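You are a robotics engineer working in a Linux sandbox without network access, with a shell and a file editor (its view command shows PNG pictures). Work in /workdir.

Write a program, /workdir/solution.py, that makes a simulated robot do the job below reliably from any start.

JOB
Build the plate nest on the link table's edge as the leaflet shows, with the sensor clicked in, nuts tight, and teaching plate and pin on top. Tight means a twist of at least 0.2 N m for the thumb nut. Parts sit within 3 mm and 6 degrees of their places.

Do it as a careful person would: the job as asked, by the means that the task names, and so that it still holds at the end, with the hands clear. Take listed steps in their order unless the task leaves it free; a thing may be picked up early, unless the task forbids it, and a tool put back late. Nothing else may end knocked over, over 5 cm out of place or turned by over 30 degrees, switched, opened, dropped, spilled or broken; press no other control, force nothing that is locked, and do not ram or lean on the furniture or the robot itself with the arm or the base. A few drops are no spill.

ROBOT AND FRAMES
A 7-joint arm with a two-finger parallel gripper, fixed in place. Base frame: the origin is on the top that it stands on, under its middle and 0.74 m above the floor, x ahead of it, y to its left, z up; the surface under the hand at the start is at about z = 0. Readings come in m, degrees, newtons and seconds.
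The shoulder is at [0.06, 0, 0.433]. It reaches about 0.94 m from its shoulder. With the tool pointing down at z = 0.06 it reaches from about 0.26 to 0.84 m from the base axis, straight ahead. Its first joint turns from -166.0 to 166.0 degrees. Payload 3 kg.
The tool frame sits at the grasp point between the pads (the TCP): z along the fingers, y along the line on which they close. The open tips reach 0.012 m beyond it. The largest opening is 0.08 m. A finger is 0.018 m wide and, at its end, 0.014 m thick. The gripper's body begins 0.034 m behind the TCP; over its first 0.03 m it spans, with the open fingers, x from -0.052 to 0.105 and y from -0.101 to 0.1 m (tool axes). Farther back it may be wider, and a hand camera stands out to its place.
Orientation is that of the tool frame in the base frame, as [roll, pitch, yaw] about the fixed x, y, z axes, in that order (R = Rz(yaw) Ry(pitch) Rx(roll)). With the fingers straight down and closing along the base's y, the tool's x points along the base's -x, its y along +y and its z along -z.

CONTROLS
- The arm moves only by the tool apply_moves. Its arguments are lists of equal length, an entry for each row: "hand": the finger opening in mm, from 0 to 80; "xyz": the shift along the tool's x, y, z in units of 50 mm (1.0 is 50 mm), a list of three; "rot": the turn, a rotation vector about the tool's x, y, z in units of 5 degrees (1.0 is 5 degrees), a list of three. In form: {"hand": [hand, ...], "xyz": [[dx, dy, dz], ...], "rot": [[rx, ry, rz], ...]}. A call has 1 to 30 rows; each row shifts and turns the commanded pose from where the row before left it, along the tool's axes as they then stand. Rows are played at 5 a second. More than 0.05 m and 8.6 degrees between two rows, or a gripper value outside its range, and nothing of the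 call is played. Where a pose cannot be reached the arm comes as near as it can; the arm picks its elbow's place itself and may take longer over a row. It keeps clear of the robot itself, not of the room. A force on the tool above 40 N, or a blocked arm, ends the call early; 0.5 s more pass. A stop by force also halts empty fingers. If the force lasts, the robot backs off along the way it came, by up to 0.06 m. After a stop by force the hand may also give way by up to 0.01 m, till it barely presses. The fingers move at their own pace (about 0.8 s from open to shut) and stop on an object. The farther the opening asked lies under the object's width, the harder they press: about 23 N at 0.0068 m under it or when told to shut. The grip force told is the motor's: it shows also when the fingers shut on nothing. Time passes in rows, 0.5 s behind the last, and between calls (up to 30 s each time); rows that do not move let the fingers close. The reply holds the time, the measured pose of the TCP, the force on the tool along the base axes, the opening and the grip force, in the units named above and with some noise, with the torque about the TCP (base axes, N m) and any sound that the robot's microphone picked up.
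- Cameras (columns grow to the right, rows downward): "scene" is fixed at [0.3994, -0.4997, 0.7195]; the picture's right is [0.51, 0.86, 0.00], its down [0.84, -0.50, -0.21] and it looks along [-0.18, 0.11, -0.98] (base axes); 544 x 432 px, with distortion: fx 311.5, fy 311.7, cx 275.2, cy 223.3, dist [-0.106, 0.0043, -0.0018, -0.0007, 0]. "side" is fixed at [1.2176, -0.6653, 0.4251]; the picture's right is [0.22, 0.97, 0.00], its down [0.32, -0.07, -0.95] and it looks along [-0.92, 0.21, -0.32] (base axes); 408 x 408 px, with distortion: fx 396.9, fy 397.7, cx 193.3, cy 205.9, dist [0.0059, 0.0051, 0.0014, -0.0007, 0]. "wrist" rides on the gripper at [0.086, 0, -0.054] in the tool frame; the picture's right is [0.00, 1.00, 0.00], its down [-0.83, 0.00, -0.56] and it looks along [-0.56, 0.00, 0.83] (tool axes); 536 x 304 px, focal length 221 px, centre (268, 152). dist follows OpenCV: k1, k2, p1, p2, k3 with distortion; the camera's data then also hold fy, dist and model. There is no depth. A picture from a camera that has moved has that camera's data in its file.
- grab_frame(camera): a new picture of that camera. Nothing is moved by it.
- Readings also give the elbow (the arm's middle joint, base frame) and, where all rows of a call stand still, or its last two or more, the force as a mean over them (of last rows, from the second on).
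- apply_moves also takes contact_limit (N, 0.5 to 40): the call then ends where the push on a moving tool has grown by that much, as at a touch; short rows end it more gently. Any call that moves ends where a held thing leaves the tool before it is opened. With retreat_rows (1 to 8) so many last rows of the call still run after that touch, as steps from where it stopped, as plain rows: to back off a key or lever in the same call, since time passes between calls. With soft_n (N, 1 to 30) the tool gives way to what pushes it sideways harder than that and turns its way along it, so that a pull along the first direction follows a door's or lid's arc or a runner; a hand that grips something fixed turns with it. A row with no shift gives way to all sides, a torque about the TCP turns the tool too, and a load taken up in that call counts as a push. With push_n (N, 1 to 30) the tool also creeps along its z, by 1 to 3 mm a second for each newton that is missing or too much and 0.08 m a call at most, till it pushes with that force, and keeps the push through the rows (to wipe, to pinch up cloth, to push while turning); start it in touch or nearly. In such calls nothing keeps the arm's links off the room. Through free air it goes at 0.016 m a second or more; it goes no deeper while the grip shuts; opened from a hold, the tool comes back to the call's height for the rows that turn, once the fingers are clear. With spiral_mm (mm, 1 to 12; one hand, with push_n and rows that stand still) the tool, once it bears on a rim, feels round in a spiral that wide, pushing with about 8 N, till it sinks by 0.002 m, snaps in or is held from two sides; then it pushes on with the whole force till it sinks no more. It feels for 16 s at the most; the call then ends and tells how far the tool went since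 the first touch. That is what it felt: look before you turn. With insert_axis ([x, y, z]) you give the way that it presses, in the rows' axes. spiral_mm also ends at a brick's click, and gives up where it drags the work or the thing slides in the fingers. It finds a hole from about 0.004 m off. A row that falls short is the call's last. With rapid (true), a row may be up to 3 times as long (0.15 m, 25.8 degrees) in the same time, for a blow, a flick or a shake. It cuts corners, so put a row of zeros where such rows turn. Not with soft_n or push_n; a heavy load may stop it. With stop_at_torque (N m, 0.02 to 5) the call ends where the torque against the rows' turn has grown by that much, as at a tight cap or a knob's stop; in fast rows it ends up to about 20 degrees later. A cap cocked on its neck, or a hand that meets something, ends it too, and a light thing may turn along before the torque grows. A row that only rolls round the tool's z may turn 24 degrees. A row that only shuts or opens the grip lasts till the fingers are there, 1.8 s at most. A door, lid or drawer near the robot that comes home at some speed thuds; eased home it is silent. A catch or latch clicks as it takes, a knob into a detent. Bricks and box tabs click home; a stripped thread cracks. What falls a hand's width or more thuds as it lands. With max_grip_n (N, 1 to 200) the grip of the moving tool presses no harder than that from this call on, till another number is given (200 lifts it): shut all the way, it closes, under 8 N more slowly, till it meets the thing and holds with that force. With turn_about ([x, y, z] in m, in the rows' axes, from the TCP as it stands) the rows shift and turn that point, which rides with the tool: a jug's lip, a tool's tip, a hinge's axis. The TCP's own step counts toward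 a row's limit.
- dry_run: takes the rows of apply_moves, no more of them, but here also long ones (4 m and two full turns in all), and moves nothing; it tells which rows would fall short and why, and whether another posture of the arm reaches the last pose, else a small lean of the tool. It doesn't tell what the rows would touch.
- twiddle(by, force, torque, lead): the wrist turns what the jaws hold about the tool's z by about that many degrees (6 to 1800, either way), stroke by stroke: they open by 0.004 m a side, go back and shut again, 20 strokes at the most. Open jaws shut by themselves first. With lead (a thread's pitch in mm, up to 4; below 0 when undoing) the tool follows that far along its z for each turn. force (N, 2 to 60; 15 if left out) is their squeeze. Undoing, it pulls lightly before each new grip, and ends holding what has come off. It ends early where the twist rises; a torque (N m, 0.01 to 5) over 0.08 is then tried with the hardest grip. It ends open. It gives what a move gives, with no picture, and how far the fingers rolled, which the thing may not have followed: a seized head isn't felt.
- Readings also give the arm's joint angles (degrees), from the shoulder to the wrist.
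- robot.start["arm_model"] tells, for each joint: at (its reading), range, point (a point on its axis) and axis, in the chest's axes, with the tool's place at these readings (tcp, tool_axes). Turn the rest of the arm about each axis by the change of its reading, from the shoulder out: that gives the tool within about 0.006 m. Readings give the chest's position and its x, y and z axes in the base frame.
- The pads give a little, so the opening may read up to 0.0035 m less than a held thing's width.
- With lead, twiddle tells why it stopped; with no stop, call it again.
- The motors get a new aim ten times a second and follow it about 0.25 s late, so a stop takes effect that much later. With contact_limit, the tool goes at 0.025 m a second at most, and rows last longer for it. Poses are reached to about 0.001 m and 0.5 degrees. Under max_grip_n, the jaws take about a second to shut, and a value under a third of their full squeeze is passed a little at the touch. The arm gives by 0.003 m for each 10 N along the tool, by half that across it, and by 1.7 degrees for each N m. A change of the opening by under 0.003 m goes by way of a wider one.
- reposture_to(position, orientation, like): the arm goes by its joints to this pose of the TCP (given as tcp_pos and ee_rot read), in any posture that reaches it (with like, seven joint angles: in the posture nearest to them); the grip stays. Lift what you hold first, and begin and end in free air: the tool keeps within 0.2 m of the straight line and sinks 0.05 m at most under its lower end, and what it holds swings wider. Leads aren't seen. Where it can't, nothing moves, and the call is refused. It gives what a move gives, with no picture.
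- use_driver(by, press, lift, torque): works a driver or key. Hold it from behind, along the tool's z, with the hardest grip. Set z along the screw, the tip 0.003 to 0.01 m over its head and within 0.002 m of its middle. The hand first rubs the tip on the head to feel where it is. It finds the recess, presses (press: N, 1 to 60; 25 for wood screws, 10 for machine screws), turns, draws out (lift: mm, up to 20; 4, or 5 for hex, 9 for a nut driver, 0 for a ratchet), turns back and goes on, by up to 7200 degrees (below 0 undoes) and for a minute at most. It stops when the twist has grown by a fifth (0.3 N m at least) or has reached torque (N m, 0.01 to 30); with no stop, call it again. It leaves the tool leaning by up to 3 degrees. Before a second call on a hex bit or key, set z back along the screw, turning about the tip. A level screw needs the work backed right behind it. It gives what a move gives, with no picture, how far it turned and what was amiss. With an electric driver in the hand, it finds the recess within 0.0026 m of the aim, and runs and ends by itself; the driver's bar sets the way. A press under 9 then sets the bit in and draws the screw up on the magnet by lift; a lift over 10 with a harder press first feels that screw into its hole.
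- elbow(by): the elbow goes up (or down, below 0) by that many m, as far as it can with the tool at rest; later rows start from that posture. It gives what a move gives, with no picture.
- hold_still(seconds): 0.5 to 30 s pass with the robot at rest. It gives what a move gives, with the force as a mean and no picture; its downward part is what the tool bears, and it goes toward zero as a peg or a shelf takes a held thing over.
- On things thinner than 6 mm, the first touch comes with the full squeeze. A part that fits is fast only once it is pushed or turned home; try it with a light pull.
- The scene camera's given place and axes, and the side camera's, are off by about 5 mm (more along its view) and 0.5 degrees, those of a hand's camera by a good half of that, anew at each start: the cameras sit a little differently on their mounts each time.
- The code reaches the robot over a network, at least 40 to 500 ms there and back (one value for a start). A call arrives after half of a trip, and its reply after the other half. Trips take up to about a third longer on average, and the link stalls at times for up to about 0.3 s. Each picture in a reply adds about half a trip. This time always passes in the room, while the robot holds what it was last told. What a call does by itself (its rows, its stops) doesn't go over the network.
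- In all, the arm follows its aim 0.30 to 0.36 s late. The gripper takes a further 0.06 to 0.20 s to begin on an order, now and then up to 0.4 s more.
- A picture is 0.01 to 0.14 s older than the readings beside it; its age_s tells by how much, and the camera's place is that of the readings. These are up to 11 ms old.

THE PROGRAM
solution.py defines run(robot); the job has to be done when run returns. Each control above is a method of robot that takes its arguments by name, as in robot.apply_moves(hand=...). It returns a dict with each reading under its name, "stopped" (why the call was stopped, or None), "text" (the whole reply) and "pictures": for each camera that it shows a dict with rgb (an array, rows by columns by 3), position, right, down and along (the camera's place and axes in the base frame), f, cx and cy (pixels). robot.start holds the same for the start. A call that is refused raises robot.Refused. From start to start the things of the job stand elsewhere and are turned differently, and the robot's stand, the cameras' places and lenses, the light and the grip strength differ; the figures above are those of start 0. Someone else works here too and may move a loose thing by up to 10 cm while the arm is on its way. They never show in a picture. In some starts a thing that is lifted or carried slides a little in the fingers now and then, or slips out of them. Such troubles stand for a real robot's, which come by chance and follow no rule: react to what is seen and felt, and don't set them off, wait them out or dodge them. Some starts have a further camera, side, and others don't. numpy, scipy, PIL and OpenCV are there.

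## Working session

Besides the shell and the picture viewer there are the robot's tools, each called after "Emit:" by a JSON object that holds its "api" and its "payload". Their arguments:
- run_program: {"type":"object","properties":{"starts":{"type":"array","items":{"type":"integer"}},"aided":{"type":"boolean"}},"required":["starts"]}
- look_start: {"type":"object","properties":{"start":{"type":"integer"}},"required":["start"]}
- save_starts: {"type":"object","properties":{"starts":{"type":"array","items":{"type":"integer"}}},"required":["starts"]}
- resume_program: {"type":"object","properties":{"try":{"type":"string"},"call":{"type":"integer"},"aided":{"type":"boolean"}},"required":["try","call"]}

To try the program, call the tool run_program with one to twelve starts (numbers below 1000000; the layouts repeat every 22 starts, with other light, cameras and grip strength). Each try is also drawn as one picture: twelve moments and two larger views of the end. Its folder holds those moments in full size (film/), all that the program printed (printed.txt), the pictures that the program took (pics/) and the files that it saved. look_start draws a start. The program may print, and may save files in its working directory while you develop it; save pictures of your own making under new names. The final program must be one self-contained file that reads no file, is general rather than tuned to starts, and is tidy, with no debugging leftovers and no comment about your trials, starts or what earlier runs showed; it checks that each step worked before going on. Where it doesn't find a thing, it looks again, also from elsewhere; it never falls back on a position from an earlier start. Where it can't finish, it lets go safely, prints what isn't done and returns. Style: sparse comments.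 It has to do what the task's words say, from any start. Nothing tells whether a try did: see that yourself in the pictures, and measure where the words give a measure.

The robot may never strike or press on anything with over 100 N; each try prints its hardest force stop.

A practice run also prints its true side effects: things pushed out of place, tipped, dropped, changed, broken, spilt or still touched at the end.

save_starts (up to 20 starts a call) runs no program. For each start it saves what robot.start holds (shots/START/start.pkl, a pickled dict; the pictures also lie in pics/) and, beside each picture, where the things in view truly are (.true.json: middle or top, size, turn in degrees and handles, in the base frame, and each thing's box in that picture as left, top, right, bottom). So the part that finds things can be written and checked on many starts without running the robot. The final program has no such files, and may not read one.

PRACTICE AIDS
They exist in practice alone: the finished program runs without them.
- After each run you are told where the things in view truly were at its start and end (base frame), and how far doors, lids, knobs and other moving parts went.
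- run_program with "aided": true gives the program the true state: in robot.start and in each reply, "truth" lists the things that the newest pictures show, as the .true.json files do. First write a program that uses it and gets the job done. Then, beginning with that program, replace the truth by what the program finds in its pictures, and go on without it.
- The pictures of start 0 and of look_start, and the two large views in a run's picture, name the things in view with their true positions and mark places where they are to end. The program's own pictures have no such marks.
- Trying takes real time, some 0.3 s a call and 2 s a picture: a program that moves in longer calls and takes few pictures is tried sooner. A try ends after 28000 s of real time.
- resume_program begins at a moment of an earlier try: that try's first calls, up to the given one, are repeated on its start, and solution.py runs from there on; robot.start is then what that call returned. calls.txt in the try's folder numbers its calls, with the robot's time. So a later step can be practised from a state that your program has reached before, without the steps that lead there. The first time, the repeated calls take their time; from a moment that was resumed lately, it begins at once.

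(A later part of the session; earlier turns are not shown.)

```bash
cd /workdir; cat src/h_plan.py
```

```text
# ---------------------------------------------------------------- planning

def across(*headings):
    return [turn(z=heading * DEG)[:3, 1] for heading in headings]


PAD, PAD_MIDDLE, HOVER = 8.7 * MM, 3 * MM, 65 * MM
NUT_GRIP, NUT_OPEN = 18 * MM, 36
ALL_ROUND, LENGTHWISE = across(*range(0, 360, 15)), (UP, -UP)
Hold = collections.namedtuple('Hold', 'width middle floor axes asides offsets', defaults=[()])
HOLDS = {  # in mm: where the pads take a part, what they must stay above, how they close and how far off they may sit
    'sensor': Hold(15.8, (0, 0, 26), 8, ALL_ROUND, (0, 3, 6)),
    'spacer': Hold(43.6, (0, 0, 10), 0, across(0, 180), (0, 10, 20, 30), (12,)),
    'deck': Hold(49.8, (0, 0, 5), 0, across(0, 180), (0, 10, 20), (10,)),
    'nut': Hold(25.8, (0, 0, 11), 0, ALL_ROUND, (0, 3, 6), (11, 22)),
    'guide': Hold(21.8, (0, 0, 24), 12, across(0, 90, 180, 270), (0, 4, 8, 11)),
    'plate': Hold(28.0, (0, 0, 20), 7.2, ALL_ROUND, (0, 3, 6), (11, 21)),
    'pin': Hold(16.0, (0, 0, 29), 18, ALL_ROUND, (0, 3, 6)),
}
TOWS = {  # further holds, good only for getting a part into the open
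    'sensor': [Hold(35.0, (0, 0, 17.5), 0, LENGTHWISE, (0, 3))],
    'spacer': [Hold(18.0, (0, j * 13, 9), 0, LENGTHWISE, (0, 15)) for j in SIDES],
    'nut': [Hold(16.7, (0, 0, 8.3), 0, LENGTHWISE, (0, 3, 6), (12, 24))],
    'guide': [Hold(42.6, (0, 0, 21.3), 0, LENGTHWISE, (0, 3))],
    'pin': [Hold(49.0, (0, 0, 24.7), 0, LENGTHWISE, (0, 3))],
}
PINCHES = {  # holds that do not bear a part's weight but can drag it
    'deck': [Hold(36.5, (i * 56.7, j * 40, 5), 0, across(90, 270), (0,)) for i, j in CORNERS],
}
ASKEW = {  # in degrees: tilts from which a part comes upright by itself when it is let go
    'spacer': ((58, 0, 0),), 'nut': ((0, 14, 0), (0, -14, 0)),
}
ENTRY = {  # how deep a part goes into its place
    'sensor': BRACKET_Z - LINK_Z, 'spacer': STUD_Z - BRACKET_Z, 'deck': STUD_Z - DECK_Z + 10, 'nut': STUD_Z - THREAD_Z,
    'guide': 12, 'plate': 10, 'pin': 19,
}
PRESS_SPOTS = {  # where a fingertip can bear on a part to slide it, in each quarter of its top
    'spacer': ((18, 0), (33, 11)), 'deck': ((20, 0), (58, 0)), 'plate': ((45, 0), (0, 30), (48, 28)), 'nut': ((0, 0),),
}
Plan = collections.namedtuple('Plan', 'cost grasp goal')
NO_PLAN = Plan(np.inf, None, None)


def crowding(gap):
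    return 4 * np.exp(-gap / (2.5 * MM))


def strain(joints):
    """The cost of a stretched arm or a wrist near the end of its turn."""
    roll = abs(joints[6] / DEG + 45)
    return 0.03 * max(45 - joints[3] / DEG, 0) ** 1.5 + 0.3 * max(-26 - joints[5] / DEG, 0) + 0.002 * roll + 0.1 * max(roll - 140, 0)


class Grasp:
    """A way to take a part where it lies. With an offset, one finger first sweeps the part to the middle."""

    def __init__(self, part, pose, slant, hold, axis, pitch, rise, aside, offset):
        closing, self.tows = pose[:3, :3] @ axis, hold is not HOLDS[part.kind]
        self.width, self.span, self.offset = hold.width, hold.width + 2 * abs(offset), offset * MM
        yaw = np.arctan2(-closing[0], closing[1])
        floor = apply(pose, part.shape.corners)[:, 2].min() + hold.floor * MM * upright(pose)
        middle = apply(pose, np.array(hold.middle) * MM) + aside * MM * np.array([np.cos(yaw), np.sin(yaw), 0])
        tips = PAD * (abs(np.sin(pitch * DEG)) + np.cos(pitch * DEG))
        above = max(floor + tips + 2.6 * MM - middle[2], 0) + rise * MM
        centred = backed(tool_pose(middle + above * UP, yaw, pitch * DEG), PAD_MIDDLE)
        self.tool, self.grip = slant @ centred @ shift(y=self.offset), inverse(centred) @ pose
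        self.family = (hold.middle, tuple(axis) if part.fold or not upright(pose) else (), pitch, aside, rise)
        self.cost = 0.04 * lean(self.tool) + 0.003 * max(abs(pitch) - 20, 0) ** 2 + 1.5 * abs(aside) / max(*hold.asides, 1)
        self.cost += 0.3 * rise if above < tips or not rise else np.inf
        self.cost += self.tows * (2.5 + 0.04 * abs(pitch)) + 0.7 * np.sqrt(abs(offset))
        self.opening = self.approach = self.exit = self.like = self.effort = None

    @classmethod
    def all(cls, part, pose, holds=None):
        rises = (0, 3.5, 7) if part.slant(pose) > 5 * DEG else (0,)
        slant, pose = pose @ inverse(part.levelled(pose)), part.levelled(pose)
        pitches = (-30, -20, -10, -5, 0, 5, 10, 20, 30, 37, 44) if upright(pose) else (-34, -28, -20, -10, 0, 10, 20, 30, 38, 45)
        found = [cls(part, pose, slant, hold, axis, pitch, rise, *shifts)
                 for hold in holds or [HOLDS[part.kind]] + TOWS.get(part.kind, [])
                 for axis in hold.axes if abs(pose[2, :3] @ axis) < 0.13 for pitch in pitches for rise in rises
                 for shifts in {(i * a, 0) for a in hold.asides for i in SIDES} | {(0, i * o) for o in hold.offsets for i in SIDES}]
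        return sorted((grasp for grasp in found if grasp.cost < np.inf), key=lambda grasp: grasp.cost)


class Planner:
    """Chooses how to take one part from among other things, and where to put it."""

    def __init__(self, scene, model, part, things=None):
        self.scene, self.model, self.part = scene, model, part
        self.room = Room(scene.known(part) if things is None else things, model)
        self.grasps = {}

    def reaching(self, grasp):
        """The cost of getting the fingers round the part."""
        room, tool = self.room, grasp.tool
        if room.hand_gap(tool, grasp.span + 5) < 0 or HAND.depth(apply(grasp.grip, self.part.skin)).min() < 3 * MM:
            return np.inf
        if grasp.offset and room.gap(self.part.shape, tool @ grasp.grip) < 2 * MM:
            return np.inf
        bumps = sum(distance(tool, bump) < 0.012 and abs(tool[:3, 1] @ bump[:3, 1]) > 0.85 for bump in self.scene.bumps)
        for flip in (0, 1, -1):
            joints = room.posture(tool, flip=flip)
            if joints is not None:
                grasp.like = joints if flip else None
                return self.way_in(grasp) + strain(joints) + 3.5 * bumps + 2.5 * abs(flip)
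        return np.inf

    def taking(self, grasp):
        """The cost of getting the fingers round the part and the part out of its place."""
        cost = self.reaching(grasp)
        grasp.exit = self.way_out(grasp) if cost < np.inf else None
        return np.inf if grasp.exit is None else cost + 20 * np.linalg.norm(grasp.exit)

    def way_in(self, grasp):
        """Chooses the opening and two poses to come by, along the fingers or else from the side; gives the cost."""
        room, tool = self.room, grasp.tool
        over = apply(tool @ grasp.grip, self.part.shape.corners)[:, 2].max() - tool[2, 3] + 0.018
        openings = [min(grasp.span + spare, 80) for spare in (14, 9, 5)]
        ways = [(0, backed(tool, HOVER), backed(tool, 0.045))]
        ways += [(3, shift(*way) @ raised(tool, HOVER), raised(tool, over)) for way in compass(0.05, 8)]
        for extra, hover, knee in ways:
            if room.hand_gap(hover, openings[0]) > 5 * MM and all(room.posture(pose, grasp.like) is not None for pose in (hover, knee)):
                path = [blend(tool, knee, t) for t in (0, 0.3, 0.6, 1)] + [blend(knee, hover, 0.5)]
                gaps = [(min(room.hand_gap(pose, opening) for pose in path), opening) for opening in openings]
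                options = [(crowding(gap) + crowding((opening - grasp.span) * MM / 2), opening) for gap, opening in gaps if gap > 0]
                if options:
                    cost, grasp.opening = min(options)
                    grasp.approach = [inverse(tool) @ hover, inverse(tool) @ knee]
                    return cost + extra
        return np.inf

    def way_out(self, grasp):
        """The sideways move, if any is needed, after which the part can rise."""
        def gaps(tool):
            return np.array([self.room.gap(self.part.shape, tool @ grasp.grip), self.room.hand_gap(tool, grasp.width)])

        tool = raised(grasp.tool, 2 * MM)
        least = np.minimum(gaps(tool) - 0.5 * MM, (2.5 * MM, 1.5 * MM))
        ways = [way for length in (6, 12, 20, 32, 48) for way in compass(length * MM, 12)]
        for way in [np.zeros(3)] + ways:
            out = shift(*way) @ tool
            path = [raised(out, h * MM) for h in (30, 40, 20, 10, 50, 70)] + [blend(tool, out, t) for t in (1, 0.6, 0.3)]
            if all(np.all(gaps(pose) > least) for pose in path) and self.room.posture(raised(out, 0.07), grasp.like) is not None:
                return way
        return None

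    def leaving(self, grasp, goal, entry):
        """The cost of bringing the held part down onto the goal, so deep into a seat, and letting it go."""
        room, tool = self.room, goal @ inverse(grasp.grip)
        if lean(tool) > 64 or room.hand_gap(tool, grasp.width + 7) < -0.5 * MM:
            return np.inf
        above = raised(tool, entry + 0.035)
        gap = min(room.hand_gap(pose, grasp.width + 7) for pose in (
            raised(tool, 6 * MM), blend(tool, above, 0.5), above, backed(raised(tool, 3 * MM), 0.03)))
        joints = room.posture(tool) if gap > 0 else None
        if joints is None or room.posture(above) is None:
            return np.inf
        return crowding(gap) + (0.05 if entry else 0.02) * lean(tool) + strain(joints)

    def best_leaving(self, grasp, goal, entry):
        """The cheapest of the goal's alike turns."""
        count = self.part.fold or 24
        goals = [goal @ turn(z=2 * np.pi * i / count) for i in range(count)]
        return min(((self.leaving(grasp, goal, entry), goal) for goal in goals), key=lambda pair: pair[0])

    def best(self, pose, goal, entry, limit):
        """The cheapest way under the limit to bring the part from this pose to the goal."""
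        if pose.tobytes() not in self.grasps:
            self.grasps[pose.tobytes()] = Grasp.all(self.part, pose)
        plan, leavings = NO_PLAN, {}
        for grasp in self.grasps[pose.tobytes()]:
            if grasp.cost + leavings.get(grasp.family, [0])[0] + 0.4 >= limit or (entry and grasp.tows):
                continue
            if grasp.effort is None:
                grasp.effort = grasp.cost + self.taking(grasp)
            if grasp.effort < limit:
                if grasp.family not in leavings:
                    cost, turned = self.best_leaving(grasp, goal, entry)
                    leavings[grasp.family] = cost, turned @ inverse(grasp.grip)
                cost, tool = leavings[grasp.family]
                if grasp.effort + cost < limit:
                    limit = grasp.effort + cost
                    plan = Plan(limit, grasp, tool @ grasp.grip)
        return plan

    def takes(self, pose):
        return any(self.taking(grasp) < 9 for grasp in Grasp.all(self.part, pose))

    def to_seat(self, pose, seat, limit=13.0):
        return self.best(pose, seat, ENTRY[self.part.kind] * MM, limit)

    def openness(self, places):
        """For places on the table: the room round the part there, and what crowding and reach would cost."""
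        radius = np.linalg.norm((places - self.model.shoulder)[:, :2], axis=1)
        free = self.scene.inland(places) + 0.03
        for thing, height in itertools.product(self.room.things, (0.005, 0.04, 0.085)):
            free = np.minimum(free, thing.bulk.depth(apply(inverse(thing.pose), places + height * UP)) - 3 * thing.berth)
        size = self.part.shape.high[:2].min()
        free = np.where(self.scene.inland(places) > self.part.shape.radius + 0.02, free - size, -1)
        return free, 25 * np.maximum(0.08 - free, 0) + 12 * np.maximum(np.abs(radius - 0.52) - 0.13, 0)

    def stopovers(self, near, rest):
        """Poses in the open in which the part can be let go for a new grasp, each with the pose that it then rests in."""
        part, places = self.part, disc(0.78, 0.02) + self.model.shoulder * (1, 1, 0)
        free, cost = self.openness(places)
        cost = cost + 2 * np.linalg.norm(places - near, axis=1)
        spots = distinct(places[free > 0.015][np.argsort(cost[free > 0.015])][:250], 0.06)[:6]
        tilts = ASKEW.get(part.kind, ()) if upright(rest) else [14 * i * np.cross(UP, rest[:3, 2]) for i in SIDES]
        for release in [rest] + [grounded(part.shape, turn(*np.radians(tilt)) @ rest) for tilt in tilts]:
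            count = 8 if release[2, 2] < 0.999 else 8 // (part.fold or 8)
            for place in (shift(*spot) @ turn(z=i * np.pi / 4) for spot in spots for i in range(count)):
                if min(self.room.gap(part.shape, place @ pose) for pose in (release, rest)) > 12 * MM:
                    yield place @ release, place @ rest

    def to_stopover(self, pose, rest, later, seat, limit):
        """A way to a place where, as things will stand later, the part is handy."""
        for release, settled in later.stopovers(pose[:3, 3], rest):
            plan = self.best(pose, release, 0, limit)
            if plan.grasp and later.handy(settled, seat):
                return plan
        return NO_PLAN

    def handy(self, pose, seat):
        """Whether the part is easy to seat from there or, if it lies on its side, to stand up."""
        return (self.to_seat(pose, seat, 5.5) if upright(pose) else self.to_stopover(pose, np.eye(4), self, seat, 12)).grasp

    def fingertip_poses(self, pose):
        """Tool poses in which the shut fingertips bear on the part."""
        top = self.part.shape.solids[0][1, 0, 2] / MM
        spots = {(i * x, j * y, top) for x, y in PRESS_SPOTS.get(self.part.kind, ()) for i, j in CORNERS if self.part.standing(pose)}
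        spots = [apply(pose, np.array(spot) * MM) for spot in sorted(spots, key=np.linalg.norm)]
        return [tool_pose(spot, yaw * DEG, pitch * DEG) @ shift(9 * MM * np.sign(pitch), 0, -11.7 * MM)
                for pitch in (0, 12, -12, 24, -24, 36) for spot in spots for yaw in range(0, 360, 20)]

    def hand_clear(self, tool, opening):
        return self.room.hand_gap(tool, opening) > 1.5 * MM and self.room.posture(tool) is not None

    def shoves(self, pose, later, spins):
        """Free ways along the table towards the open, the best first; each is a list of ever longer moves."""
        room, shape = self.room, self.part.shape
        centre, least = apply(pose, shape.centre) * (1, 1, 0), min(room.gap(shape, pose) - 0.5 * MM, 4 * MM)
        ways = disc(0.2, 0.0125)
        ways = ways[np.argsort(later.openness(centre + ways)[1] + 4 * np.linalg.norm(ways, axis=1))]
        for way, spin in itertools.product(distinct(ways, 0.02), spins):
            count = int((np.linalg.norm(way) + abs(spin) * shape.radius) / (10 * MM))
            moves = [shift(*t * way) @ about(centre, turn(z=t * spin)) for t in np.linspace(0, 1, count + 1)[1:]]
            if count > 1 and all(room.gap(shape, move @ pose) > least for move in moves[::-1]):
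                yield moves

    def shove(self, pose, tools, opening, spins, later, seat):
        """One of the tool poses, and the moves by which it gets the part along the table to where it is handy."""
        for moves in itertools.islice(self.shoves(pose, later, spins), 14 * len(spins) if tools else 0):
            clear = (i for i, tool in enumerate(tools) if all(self.hand_clear(move @ tool, opening) for move in moves[::-2]))
            index = next(clear, None)
            if index is not None and later.handy(moves[-1] @ pose, seat):
                return index, moves
        return None, None

    def drag(self, pose, later, seat):
        """A pinch on the part, and the moves to drag it by."""
        holds = PINCHES.get(self.part.kind) if upright(pose) else None
        options = [(grasp.cost + self.reaching(grasp), grasp) for grasp in holds and Grasp.all(self.part, pose, holds) or ()]
        grasps = [grasp for cost, grasp in sorted(options, key=lambda option: option[0])[:16] if cost < 14]
        index, moves = self.shove(pose, [grasp.tool for grasp in grasps], 45, np.radians([0, 30, -30, 60, -60]), later, seat)
        return moves and (grasps[index], moves)

    def slide(self, pose, later, seat):
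        """Where to press on the part with a fingertip, and the way to slide it."""
        room, itself = self.room, Room([self.part.at(pose)], self.model)
        tools = (tool for tool in self.fingertip_poses(pose) if itself.hand_gap(raised(tool, 3 * MM), 0) > 1.5 * MM
                 and all(self.hand_clear(place, 0) for place in (tool, raised(tool, 0.03), backed(tool, HOVER))))
        tools = sorted(itertools.islice(tools, 30), key=lambda tool: crowding(room.hand_gap(tool, 0) / 2) + 0.04 * lean(tool)
                       + strain(room.posture(tool)))
        index, moves = self.shove(pose, tools, 0, [0], later, seat)
        return moves and (tools[index], moves[-1][:3, 3])

    def behind(self, pose, way):
        """Tool poses in which the shut fingertips stand ready to push the part that way."""
        ahead, skin = unit(way), apply(pose, self.part.skin)
        aside, centre = np.cross(UP, ahead), apply(pose, self.part.shape.centre)
        for pitch, offset, quarter in itertools.product((0, 15, -15, 30, -30, 44), (0, 6, -6, 12, -12), range(4)):
            tool = tool_pose((0, 0, 0), np.arctan2(ahead[1], ahead[0]) + quarter * np.pi / 2, pitch * DEG)
            tips = apply(tool, grid((-9, 9), (-14, 14), [11.7]) * MM)
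            low = tips[tips[:, 2] < tips[:, 2].min() + 1 * MM]
            across = (skin - centre) @ aside - offset * MM
            if np.abs(across).min() < 6 * MM:
                back = (tips @ ahead).max() - ((skin[np.abs(across) < 16 * MM] - centre) @ ahead).min() + 3 * MM
                place = centre + (offset * MM - low.mean(0) @ aside) * aside - back * ahead
                yield shift(*place[:2], skin[:, 2].min() + 3.5 * MM - low[0, 2]) @ tool

    def push(self, pose, later):
        """Where to begin pushing the part with the fingertips, and the way."""
        itself = Room([self.part.at(pose)], self.model)
        for moves in itertools.islice(self.shoves(pose, later, [0]), 80):
            way = moves[:6][-1][:3, 3]
            for tool in self.behind(pose, way):
                path = (tool, shift(*way) @ tool, shift(*way / 2) @ tool, backed(tool, 0.03), backed(tool, HOVER))
                if all(self.hand_clear(place, 0) for place in path) and min(itself.hand_gap(path[i], 0) for i in (0, 3)) > 1 * MM:
                    return tool, way
        return None

    def stroke(self, seat):
        """The yaw from which an upright hand can turn a nut farthest, and how far."""
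        outward = np.arctan2(*(seat[:3, 3] - self.model.shoulder)[1::-1])
        yaws = outward + np.arange(360, 89, -15) * DEG
        tools = [tool_pose(seat[:3, 3] + NUT_GRIP * UP, yaw) for yaw in yaws]
        clear = [self.room.hand_gap(tool, NUT_OPEN) > 0 and self.room.posture(tool) is not None for tool in tools]
        runs = [[yaws[i] for i in run] for free, run in itertools.groupby(range(len(yaws)), clear.__getitem__) if free]
        run = max(runs, key=len, default=[0.0])
        return run[0], run[0] - run[-1]
```

```bash
cd /workdir; cat src/i_build.py
```

```text
# ---------------------------------------------------------------- building

PITCH, TIGHT = 1 * MM / (2 * np.pi), 0.3


def loose(part):
    """The further leeway of a part that leans on something."""
    return leeway_of(0, 0, 2, 3, 3, 0) * (part.slant(part.pose) > 0.5 * DEG)


class Builder(Explorer):
    def __init__(self, robot):
        super().__init__(robot)
        self.named = {part.name: part for part in self.scene.parts}
        self.tight = set()

    def seat(self, part):
        """The thing that a part goes onto, and the part's place in that thing's frame."""
        rank = [other for other in self.scene.parts if other.kind == part.kind].index(part)
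        if part.kind == 'guide':
            i, j = CORNERS[rank]
            return self.named['deck'], shift(i * GUIDE_X * MM, j * GUIDE_Y * MM, -2 * MM) @ turn(z=np.arctan2(j, i) - 45 * DEG)
        if part.kind == 'nut':
            return self.scene.link, shift(SIDES[rank] * STUD_X * MM, 0, (DECK_Z if part in self.tight else THREAD_Z) * MM)
        if part.kind == 'plate':
            return self.named['deck'], shift(z=31.2 * MM)
        if part.kind == 'pin':
            return self.named['plate'], shift(z=10.8 * MM)
        return self.scene.link, shift(z={'sensor': LINK_Z, 'spacer': BRACKET_Z, 'deck': DECK_Z - 10}[part.kind] * MM)

    def goal(self, part):
        base, local = self.seat(part)
        return (base.pose if base.seated or base is self.scene.link else self.goal(base)) @ local

    def planner(self, part, *absent):
        return Planner(self.scene, self.arm.model, part, self.scene.known(part, *absent))

    def planner_in_turn(self, part, tidied=False):
        """A planner that sees the parts before this one in their places; unless tidied, also where they lie now."""
        earlier = [other for other in self.scene.parts[:self.scene.parts.index(part)] if not other.seated]
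        things = self.scene.known(part, *earlier * tidied) + [other.at(self.goal(other)) for other in earlier]
        return Planner(self.scene, self.arm.model, part, things)

    def forget(self, part):
        self.last_seen[part], part.pose, part.seated = part.centre, None, False

    def lose(self, part, reason):
        self.forget(part)
        raise Trouble(f'the {part} {reason}')

    def find(self, part):
        """Looks for a part, first in its seat if it was last seen near there."""
        last, goal = self.last_seen.get(part), self.goal(part)
        if last is not None and part is self.undone()[0] and np.linalg.norm((last - goal[:3, 3])[:2]) < 0.04:
            part.pose = goal
            fit = self.look_closer(part) and self.seat_fit(part, leeway_of(3, 3, 3, 4, 4, 4))
            note('in seat?', fit)
            there = bool(fit) and fit.edge > 0.36 and fit.present
            part.seated = there and part.kind != 'sensor' and self.home(part, fit)
            part.pose = goal if part.seated else fit.pose if there else None
        found = self.survey([part], self.scene.link.centre if last is None else last, 0.12, fallen=True)
        self.last_seen.pop(part, None)
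        return found

    def neighbours(self, part):
        """The loose parts close to a part, the nearest first."""
        others = [t for t in self.scene.known(part) if t in self.scene.parts and not t.seated and distance(t.pose, part.pose) < 0.15]
        return sorted(others, key=lambda other: distance(other.pose, part.pose))

    def look_again(self, part):
        """Corrects the places of a part and of its loose neighbours by a new picture; tells how far the part was off."""
        earlier = [] if part.standing(part.pose) else self.scene.nearest(self.views, part.centre)[:2]
        self.views = []
        views, before = [self.look()], part.pose

        def nearby(thing):
            return search(thing, [thing.pose], disc(8 * MM, 2 * MM), 2 * MM, views, self.scene.known(thing), LYING + loose(thing))

        for thing in self.neighbours(part):
            if views[0].shows(apply(thing.pose, thing.spots), self.scene.known(thing)).mean() > 0.8:
                fit = nearby(thing)
                thing.pose = fit.pose if fit.present and fit.edge > 0.35 else thing.pose
                if fit.edge < 0.12 and fit.colour < 0.2:
                    note('GONE', thing, fit)
                    self.forget(thing)
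        others, leeway = self.scene.known(part), LYING + loose(part)
        fits = [nearby(part), polish(part, before, views, others, leeway)]
        if max(fit.edge for fit in fits) < 0.27:
            fits += [fit for fit in self.scene.fits(part, views, False) if fit.edge > 0.35 and self.scene.room_for(part, fit.pose)]
        fit = max(fits, key=lambda fit: (fit.present, fit.score))
        if earlier:
            joint = max((polish(part, pose, earlier + views, others, leeway, spread=3) for pose in (before, fit.pose)), key=lambda f: f.score)
            if judge(part, joint.pose, views, others)[0] > 0.7 * fit.edge:
                fit, self.views = joint, earlier + views
        note('hover', part, fit, len(self.views), ((fit.pose - before)[:3, 3] / MM).round(1))
        if not fit.present:
            self.scene.letdowns.append((part.kind, part.centre))
            self.lose(part, 'is not where it was')
        part.pose = fit.pose
        return part.pose @ inverse(before)

    def holding(self):
        return self.arm.gap > self.held.width - 6

    def check_hold(self):
        if not self.holding():
            raise Trouble(f'the {self.held} has left the fingers')

    def grab(self, part, grasp, cost):
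        """Shuts the fingers on a part, provided that the grasp still has a finite cost after a close look."""
        arm = self.arm
        self.travel(grasp.tool @ grasp.approach[0], grasp.opening, grasp.like)
        planned, grasp.tool = grasp.tool, self.look_again(part) @ grasp.tool
        if distance(planned, grasp.tool) > 5 * MM or angle_between(planned, grasp.tool) > 20 * DEG \
                or cost(self.planner(part), grasp) == np.inf:
            raise Replan
        if not arm.play([grasp.tool @ grasp.approach[1], grasp.tool, grasp.tool], grasp.opening, contact_limit=6):
            self.scene.bumps.append(grasp.tool)
            self.lose(part, 'could not be got at')
        self.look()
        others = self.scene.known(part)
        fit = polish(part, part.pose, self.views, others, leeway_of(2, 2, 0.6, 0.01, 0.01, 3) + loose(part))
        note('at', part, fit, ((fit.pose - part.pose)[:3, 3] / MM).round(1), 'arm', ((inverse(grasp.tool) @ arm.pose)[:3, 3] / MM).round(1))
        best = best_way_round(part, fit, self.views, others, LYING + loose(part), 0.06)
        if not best.present:
            self.lose(part, 'is not between the fingers')
        if best is not fit:
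            note('other way', best)
            part.pose = best.pose
            raise Trouble(f'the {part} lies another way round')
        if not arm.play([arm.aim] * 2, 0) or abs(arm.gap - grasp.width + 0.5) > 3.5:
            note('gap', arm.gap)
            arm.grip(max(grasp.opening, arm.gap + 3))
            self.scene.bumps.append(grasp.tool)
            self.lose(part, 'was missed')
        note('gap', round(arm.gap, 1), arm.reading['finger_force'])
        seen, middle = shift(y=grasp.offset) @ inverse(arm.pose) @ fit.pose, apply(grasp.grip, part.shape.centre)
        swing = about(middle, turn(y=rotvec(seen @ inverse(grasp.grip))[1]))
        part.grip = shift(*(apply(seen, part.shape.centre) - middle) * (1, 0, 1)) @ swing @ grasp.grip
        self.held, self.views, part.seated, part.width = part, [], False, grasp.width

    def take(self, part, grasp):
        self.grab(part, grasp, Planner.taking)
        start = raised(self.arm.aim, 2 * MM)
        self.move([start, shift(*grasp.exit) @ start, raised(shift(*grasp.exit) @ start, 0.05)], step=0.02)
        self.check_hold()

    def check_grip(self, view):
        """Finds how the held part sits in the fingers; it may have slid down or swung."""
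        part, tool, others = self.held, self.arm.pose, self.scene.known(self.held)
        self.check_hold()
        firm, steps = leeway_of(1, 1, 0.5, 1, 1, 1.5), np.arange(-12, 13, 2) * MM
        swings = [tool @ turn(y=angle * DEG) @ part.grip for angle in range(-24, 25, 4)]
        fits = [(0.0, polish(part, part.pose, [view], others, firm)),
                (0.06, search(part, [part.pose], grid([0], [0], np.arange(-15, -1, 1.5) * MM), 1.5 * MM, [view], others, firm)),
                (0.17, search(part, swings, grid(steps, [0], steps) @ tool[:3, :3].T, 2 * MM, [view], others,
                              leeway_of(3, 0.7, 3, 1, 5, 1.5), tool[:3, :3]))]
        handicap, fit = max(fits, key=lambda pair: pair[1].edge - pair[0])
        note('grip', 'SLID' * (handicap > 0), *[f'e{f.edge:.2f} {twist_of(inverse(tool) @ f.pose, part.grip, part)}' for _, f in fits])
        part.pose, part.grip = fit.pose, inverse(tool) @ fit.pose

    def let_go(self, part):
        arm = self.arm
        self.held, self.views = None, []
        self.scene.give_berth(wide=True)
        part.pose = arm.pose @ part.grip
        self.move([arm.aim], part.width + 8)
        self.move([raised(arm.aim, 2 * MM), backed(raised(arm.aim, 2 * MM), 0.055)], step=0.02)

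    def set_down(self, part, goal):
        self.travel(raised(goal @ inverse(part.grip), 0.03))
        self.check_grip(self.look())
        tool, early = goal @ inverse(part.grip), 3 * MM + 0.1 * part.shape.radius
        self.move([raised(tool, 0.02), raised(tool, early + 3 * MM)], contact_limit=5)
        self.arm.play([raised(tool, -3 * MM)], step=1.5 * MM, contact_limit=2.5)
        note('down', ((self.arm.pose - tool)[:3, 3] / MM).round(1))
        self.check_hold()
        if self.arm.pose[2, 3] > tool[2, 3] + early:
            raise Trouble(f'the {part} did not come down on the table')
        self.let_go(part)
        part.pose = goal
        if part.slant(goal) > 2 * DEG:
            self.forget(part)
        elif not upright(goal):
            self.look_closer(part)

    def line_up(self, part, goal):
        """Brings the held part just over its seat, as one picture of both shows them; gives the tool's pose when it is in."""
        base, entry = self.seat(part)[0], ENTRY[part.kind] * MM
        self.travel(raised(goal @ inverse(part.grip), entry + 0.02))
        for _ in range(3):
            view, expected = self.look(), goal @ inverse(part.grip)
            self.check_grip(view)
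            seen = polish(base, base.pose, [view], self.scene.known(base), leeway_of(1.2, 1.2, 1, 0.2, 0.2, 1))
            tool = seen.pose @ inverse(base.pose) @ goal @ inverse(part.grip)
            note('base', base, seen, ((seen.pose - base.pose)[:3, 3] / MM).round(1))
            if distance(tool, expected) < 2.5 * MM and angle_between(tool, expected) < 3 * DEG:
                break
            if self.planner(part).leaving(part, goal, entry) == np.inf:
                raise Trouble(f'the {part} sits awry in the fingers')
            self.move([raised(tool, entry + 0.012)] * 3, contact_limit=6)
        self.move([raised(tool, entry + 6 * MM), raised(tool, entry + 2.5 * MM)], step=6 * MM)
        return tool

    def insert(self, part, goal):
        arm, tool = self.arm, self.line_up(part, goal)
        arm.sounds = []
        for _ in range(4):
            before = arm.pose[2, 3]
            arm.press(7 if part.kind == 'nut' else 11, spiral_mm=4)
            short = arm.pose[2, 3] - tool[2, 3]
            note('press', ((arm.pose - tool)[:3, 3] / MM).round(1), arm.sounds)
            self.check_hold()
            if short < 2.2 * MM or before - arm.pose[2, 3] < 1.5 * MM:
                break
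        if short > 3 * MM:
            raise Trouble(f'the {part} does not go in')
        if part.kind == 'sensor' and not self.clicked():
            raise Trouble('the sensor does not click in')
        self.let_go(part)
        part.pose = self.goal(part)
        self.check_seat(part)

    def clicked(self):
        """Whether the sensor was heard to snap in, or else holds against a light pull."""
        arm = self.arm
        if 'snap' not in arm.sounds[-1:]:
            arm.press(22)
            arm.play([raised(arm.aim, 1.5 * MM)] * 3)
        if 'snap' in arm.sounds[-1:]:
            return True
        holds = not arm.play([raised(arm.aim, 5 * MM)], step=0.5 * MM, contact_limit=2.5)
        arm.press(11)
        return holds or 'snap' in arm.sounds[-1:]

    def seat_fit(self, part, leeway):
        """How the part sits in its seat, or on the way down to it."""
        others, goal = self.scene.known(part), self.goal(part)
        moves = grid([0], [0], np.arange(3, ENTRY[part.kind] + 5, 1.5) * MM)
        down = polish(part, goal, self.views, others, leeway_of(0.7, 0.7, 1, 1.5, 1.5, 2))
        proud = search(part, [goal], moves, 1.5 * MM, self.views, others, leeway)
        note('seat', part, down, ((down.pose - goal)[:3, 3] / MM).round(1), round(angle_between(down.pose, goal) / DEG, 1), f'proud e{proud.edge:.2f}', ((proud.pose - goal)[:3, 3] / MM).round(1))
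        return best_way_round(part, proud if down.edge < 0.65 * proud.edge else down, self.views, others, leeway, 0.1)

    def home(self, part, fit):
        goal = self.goal(part)
        off = (fit.pose - goal)[:3, 3]
        plain = fit.edge > (0.14 if part.colour == 'steel' else 0.24)
        return plain and max(np.hypot(*off[:2]), off[2]) < 2.5 * MM and angle_between(fit.pose, goal) < 4.5 * DEG

    def check_seat(self, part):
        """Looks whether the part is in its place; in doubt, also from other sides."""
        part.pose = self.goal(part)
        for attempt in range(3):
            self.look_closer(part) if attempt else self.look()
            fit = self.seat_fit(part, leeway_of(1, 1, 3, 2, 2, 2))
            part.seated = self.home(part, fit)
            if part.seated:
                return
        if fit.edge < 0.3:
            self.lose(part, 'is not in its place')
        part.pose = fit.pose
        raise Trouble(f'the {part} is not right down in its place')

    def tighten(self, nut):
        """Spins a nut down its stud in strokes, slowly for the last turn, then step by step up to the torque."""
        arm, link = self.arm, self.scene.link
        seat = link.pose @ shift(*self.seat(nut)[1][:2, 3], DECK_Z * MM)
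        yaw, stroke = self.planner(nut).stroke(seat)
        if stroke < 40 * DEG:
            raise Hopeless('there is no room to turn the nuts')
        left = max(nut.pose[2, 3] - seat[2, 3], 0)

        def tool(angle):
            return tool_pose(seat[:3, 3] + (NUT_GRIP + max(left, 0)) * UP, yaw - angle)

        self.travel(raised(tool(0), 0.035), NUT_OPEN + 4)
        self.move([tool(0)] * 2, contact_limit=6)
        angle, stalls = 0.0, 0
        while left > -4 * MM and stalls < 30:
            if angle > stroke - 5 * DEG:
                self.move([arm.aim], NUT_OPEN)
                self.move([tool(angle)])
                arm.roll(-angle, 0, 23 * DEG)
                angle = 0.0
            if arm.opening:
                self.move([arm.aim], 0)
                if abs(arm.gap - HOLDS['nut'].width) > 4:
                    self.move([arm.aim], NUT_OPEN)
                    self.lose(nut, 'is not on its stud')
            before = arm.aim
            if stalls:
                step = 4 * DEG
                arm.roll(step, 0, 2.5 * DEG)
            else:
                fast = left > 1 * MM
                step = min(stroke - angle, (left - 0.9 * MM) / PITCH if fast else 140 * DEG)
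                if not arm.roll(step, PITCH * step, (23 if fast else 5) * DEG, stop_at_torque=0.12):
                    step, stalls = (rotvec(inverse(before) @ arm.aim)[2] + 0.3) % (2 * np.pi) - 0.3, -3
            angle, left, torque = angle + step, left - PITCH * step, arm.reading['wrist_torque'][2]
            note('turn', round(step / DEG), f'left {left / MM:.1f}', torque, ((arm.pose - tool(angle))[:3, 3] / MM).round(1), arm.reading['ft_force'], arm.reading.get('heard', ''))
            nut.pose = raised(seat, max(left, 0))
            if torque >= TIGHT or (stalls > 14 and torque > 0.24):
                break
            stalls = stalls + 1 if stalls < 0 or torque > 0.09 else 0
        self.move([arm.aim], NUT_OPEN + 4)
        self.move([raised(arm.aim, 0.05)], step=0.02)
        self.views = []
        self.tight.add(nut)
        try:
            self.check_seat(nut)
            if torque < 0.24:
                raise Trouble(f'the {nut} does not get tight')
        except Trouble:
            self.tight.remove(nut)
            nut.seated = nut.pose is not None
            raise

    def reach_for(self, part, tool):
        """Shuts the fingers short of a pose by the part, and corrects that pose by a close look."""
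        self.travel(backed(tool, HOVER), 30)
        corrected = self.look_again(part) @ tool
        if distance(corrected, tool) > 4 * MM:
            raise Replan
        self.move([self.arm.aim], 0)
        return corrected

    def leave(self, part, moved):
        """Takes the fingertips away from a part that they have moved."""
        part.pose, self.views = shift(*moved[:2, 3]) @ part.pose, []
        self.forget(part)
        clear = shift(*-2 * MM * unit(moved[:3, 3])) @ raised(self.arm.aim, 5 * MM)
        self.move([clear, backed(clear, HOVER)], step=0.02)

    def slide(self, part, tool, way):
        """Draws a part along the table under a fingertip."""
        arm, tool = self.arm, self.reach_for(part, tool)
        self.move([raised(tool, 0.02), raised(tool, 6 * MM)], contact_limit=5)
        arm.play([raised(tool, -4 * MM)], step=1.5 * MM, contact_limit=3)
        arm.press(8, way * min(1, 0.1 / np.linalg.norm(way)))
        note('slid', ((arm.pose - tool)[:3, 3] / MM).round(1), (way / MM).round())
        self.leave(part, arm.pose - tool)

    def push(self, part, tool, way):
        arm, tool = self.arm, self.reach_for(part, tool)
        if arm.play([backed(tool, 0.03), backed(tool, 0.01), tool], contact_limit=5):
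            arm.play([shift(*way) @ tool], step=5 * MM, contact_limit=8)
        note('pushed', ((arm.pose - tool)[:3, 3] / MM).round(1), (way / MM).round())
        self.leave(part, arm.pose - tool)

    def drag(self, part, grasp, moves):
        """Draws a part along the table by a corner."""
        self.grab(part, grasp, Planner.reaching)
        start = raised(self.arm.aim, 0.5 * MM)
        self.arm.play([move @ start for move in moves[::-2][::-1]])
        note('dragged', self.arm.gap, self.arm.reading['ft_force'])
        self.let_go(part)
        self.look_again(part)

    def bring_out(self, part, direct=np.inf):
        """Moves a part to where it will be handy, if that is safer than the direct way to its seat; tells whether it did."""
        now, later, seat, stuck = self.planner(part), self.planner_in_turn(part), self.goal(part), direct == np.inf
        plan = now.to_stopover(part.pose, np.eye(4), later, seat, min(direct - 2.5, 14))
        sides = [rest for rest in part.rests if abs(rest[2, 2]) < 0.5]
        if stuck and sides and not plan.grasp and not upright(part.pose):
            plan = now.to_stopover(part.pose, max(sides, key=lambda rest: rest[2, :3] @ part.pose[2, :3]), later, seat, 14)
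        drag = now.drag(part.pose, later, seat) if min(direct, plan.cost) > 9 else None
        note('OUT', part, round(plan.cost, 1), plan.grasp and (plan.grasp.tows, plan.grasp.family[2:], plan.grasp.offset), drag and ('drag', drag[0].family, twist_of(drag[1][-1] @ part.pose, part.pose, part)))
        if drag:
            self.drag(part, *drag)
        elif plan.grasp:
            self.take(part, plan.grasp)
            self.set_down(part, plan.goal)
        return bool(drag or plan.grasp)

    def nudge(self, part):
        """Moves a part that the fingers cannot get round with their tips; tells whether it did."""
        now, later = self.planner(part), self.planner_in_turn(part)
        slide = now.slide(part.pose, later, self.goal(part))
        push = None if slide else now.push(part.pose, later)
        note('NUDGE', part, slide and slide[1], push and (round(lean(push[0])), push[1]))
        if slide:
            self.slide(part, *slide)
        elif push:
            self.push(part, *push)
        return bool(slide or push)

    def make_room(self, part):
        """Moves a loose neighbour that keeps the hand from a part; tells whether it did."""
        return any(self.planner(part, other).takes(part.pose) and self.bring_out(other) for other in self.neighbours(part)[:3])

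    def clear_way(self):
        """Parts that would be hard to take in their turn are moved out before the nest stands in the way."""
        for part in self.scene.parts[2:]:
            if part.pose is not None and not part.seated:
                direct = self.planner_in_turn(part, tidied=True).to_seat(part.pose, self.goal(part)).cost
                if direct > 6.5 and not self.bring_out(part, direct) and direct == np.inf:
                    self.bring_out(part) if self.make_room(part) else self.nudge(part)

    def advance(self, part):
        """One step towards having the part in its place."""
        if part.seated:
            return self.tighten(part)
        if part.pose is None:
            if not self.find(part):
                raise Hopeless(f'the {part} is nowhere to be seen')
            return None
        plan = self.planner(part).to_seat(part.pose, self.goal(part))
        note('PLAN', part, round(plan.cost, 1), plan.grasp and (plan.grasp.family[2:], plan.grasp.offset))
        if plan.cost > 7 and self.bring_out(part, plan.cost):
            return None
        if plan.grasp:
            self.take(part, plan.grasp)
            return self.insert(part, plan.goal)
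        if self.make_room(part):
            return None
        if self.scene.wide:
            return self.scene.give_berth(wide=False)
        if self.nudge(part):
            return None
        self.scene.letdowns.append((part.kind, part.centre))
        return self.lose(part, 'cannot be reached')

    def back_off(self):
        """Gets the hand, and what it still holds, into free space."""
        arm, part = self.arm, self.held
        if part:
            part.pose = arm.pose @ part.grip
            if not self.holding():
                self.held, self.views = None, []
                self.forget(part)
        for _ in range(4):
            if self.room().margin(arm.pose, arm.gap, self.held) > 13 * MM:
                break
            arm.play([raised(arm.aim, 0.025) if self.held else backed(arm.aim, 0.025)], step=0.0125)

    def put_away(self):
        """Sets the held part down in the open."""
        part = self.held
        planner = self.planner(part)
        for rest in part.rests:
            for stop, _ in planner.stopovers(self.arm.pose[:3, 3], rest):
                cost, goal = planner.best_leaving(part, stop, 0)
                if cost < 7:
                    return self.set_down(part, goal)
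        raise Hopeless(f'there is no place to set the {part} down')

    def deliver(self, again):
        """After a trouble with a part still in hand: to its seat once more if its turn has come, else onto the table."""
        part = self.held
        self.check_grip(self.look())
        cost, goal = self.planner(part).best_leaving(part, self.goal(part), ENTRY[part.kind] * MM)
        if again and part is self.undone()[0] and part.width == HOLDS[part.kind].width and cost < 9:
            self.insert(part, goal)
        else:
            self.put_away()

    def undone(self):
        return [part for part in self.scene.parts if not part.seated or (part.kind == 'nut' and part not in self.tight)]

    def build(self):
        self.explore()
        self.work(False)

    def work(self, cleared):
        tries = collections.Counter()
        while self.undone():
            part = self.undone()[0]
            tries[part] += 1
            if tries[part] > 30:
                raise Hopeless(f'the {part} could not be fitted')
            checkpoint(self)
            try:
                if self.held:
                    self.deliver(tries[part] % 3)
                elif set(self.last_seen) - {part}:
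                    self.find(next(lost for lost in self.last_seen if lost is not part))
                elif not cleared:
                    self.clear_way()
                    cleared = True
                else:
                    self.advance(part)
            except Replan:
                continue
            except Trouble as trouble:
                print(f'Trying again: {trouble}.')
                note('TROUBLE', trouble)
                self.back_off()

    def withdraw(self):
        if self.held:
            self.back_off()
        if self.held:
            self.put_away()
        self.back_off()
        self.arm.play([raised(self.arm.aim, 0.06)], 80)


def run(robot):
    builder = Builder(robot)
    try:
        builder.build()
    except (Hopeless, Trouble) as reason:
        print(f'Stopping: {reason}.')
    builder.withdraw()
    undone = builder.undone()
    print('Not done: ' + ', '.join(map(str, undone)) if undone else 'The plate nest is built.')
```

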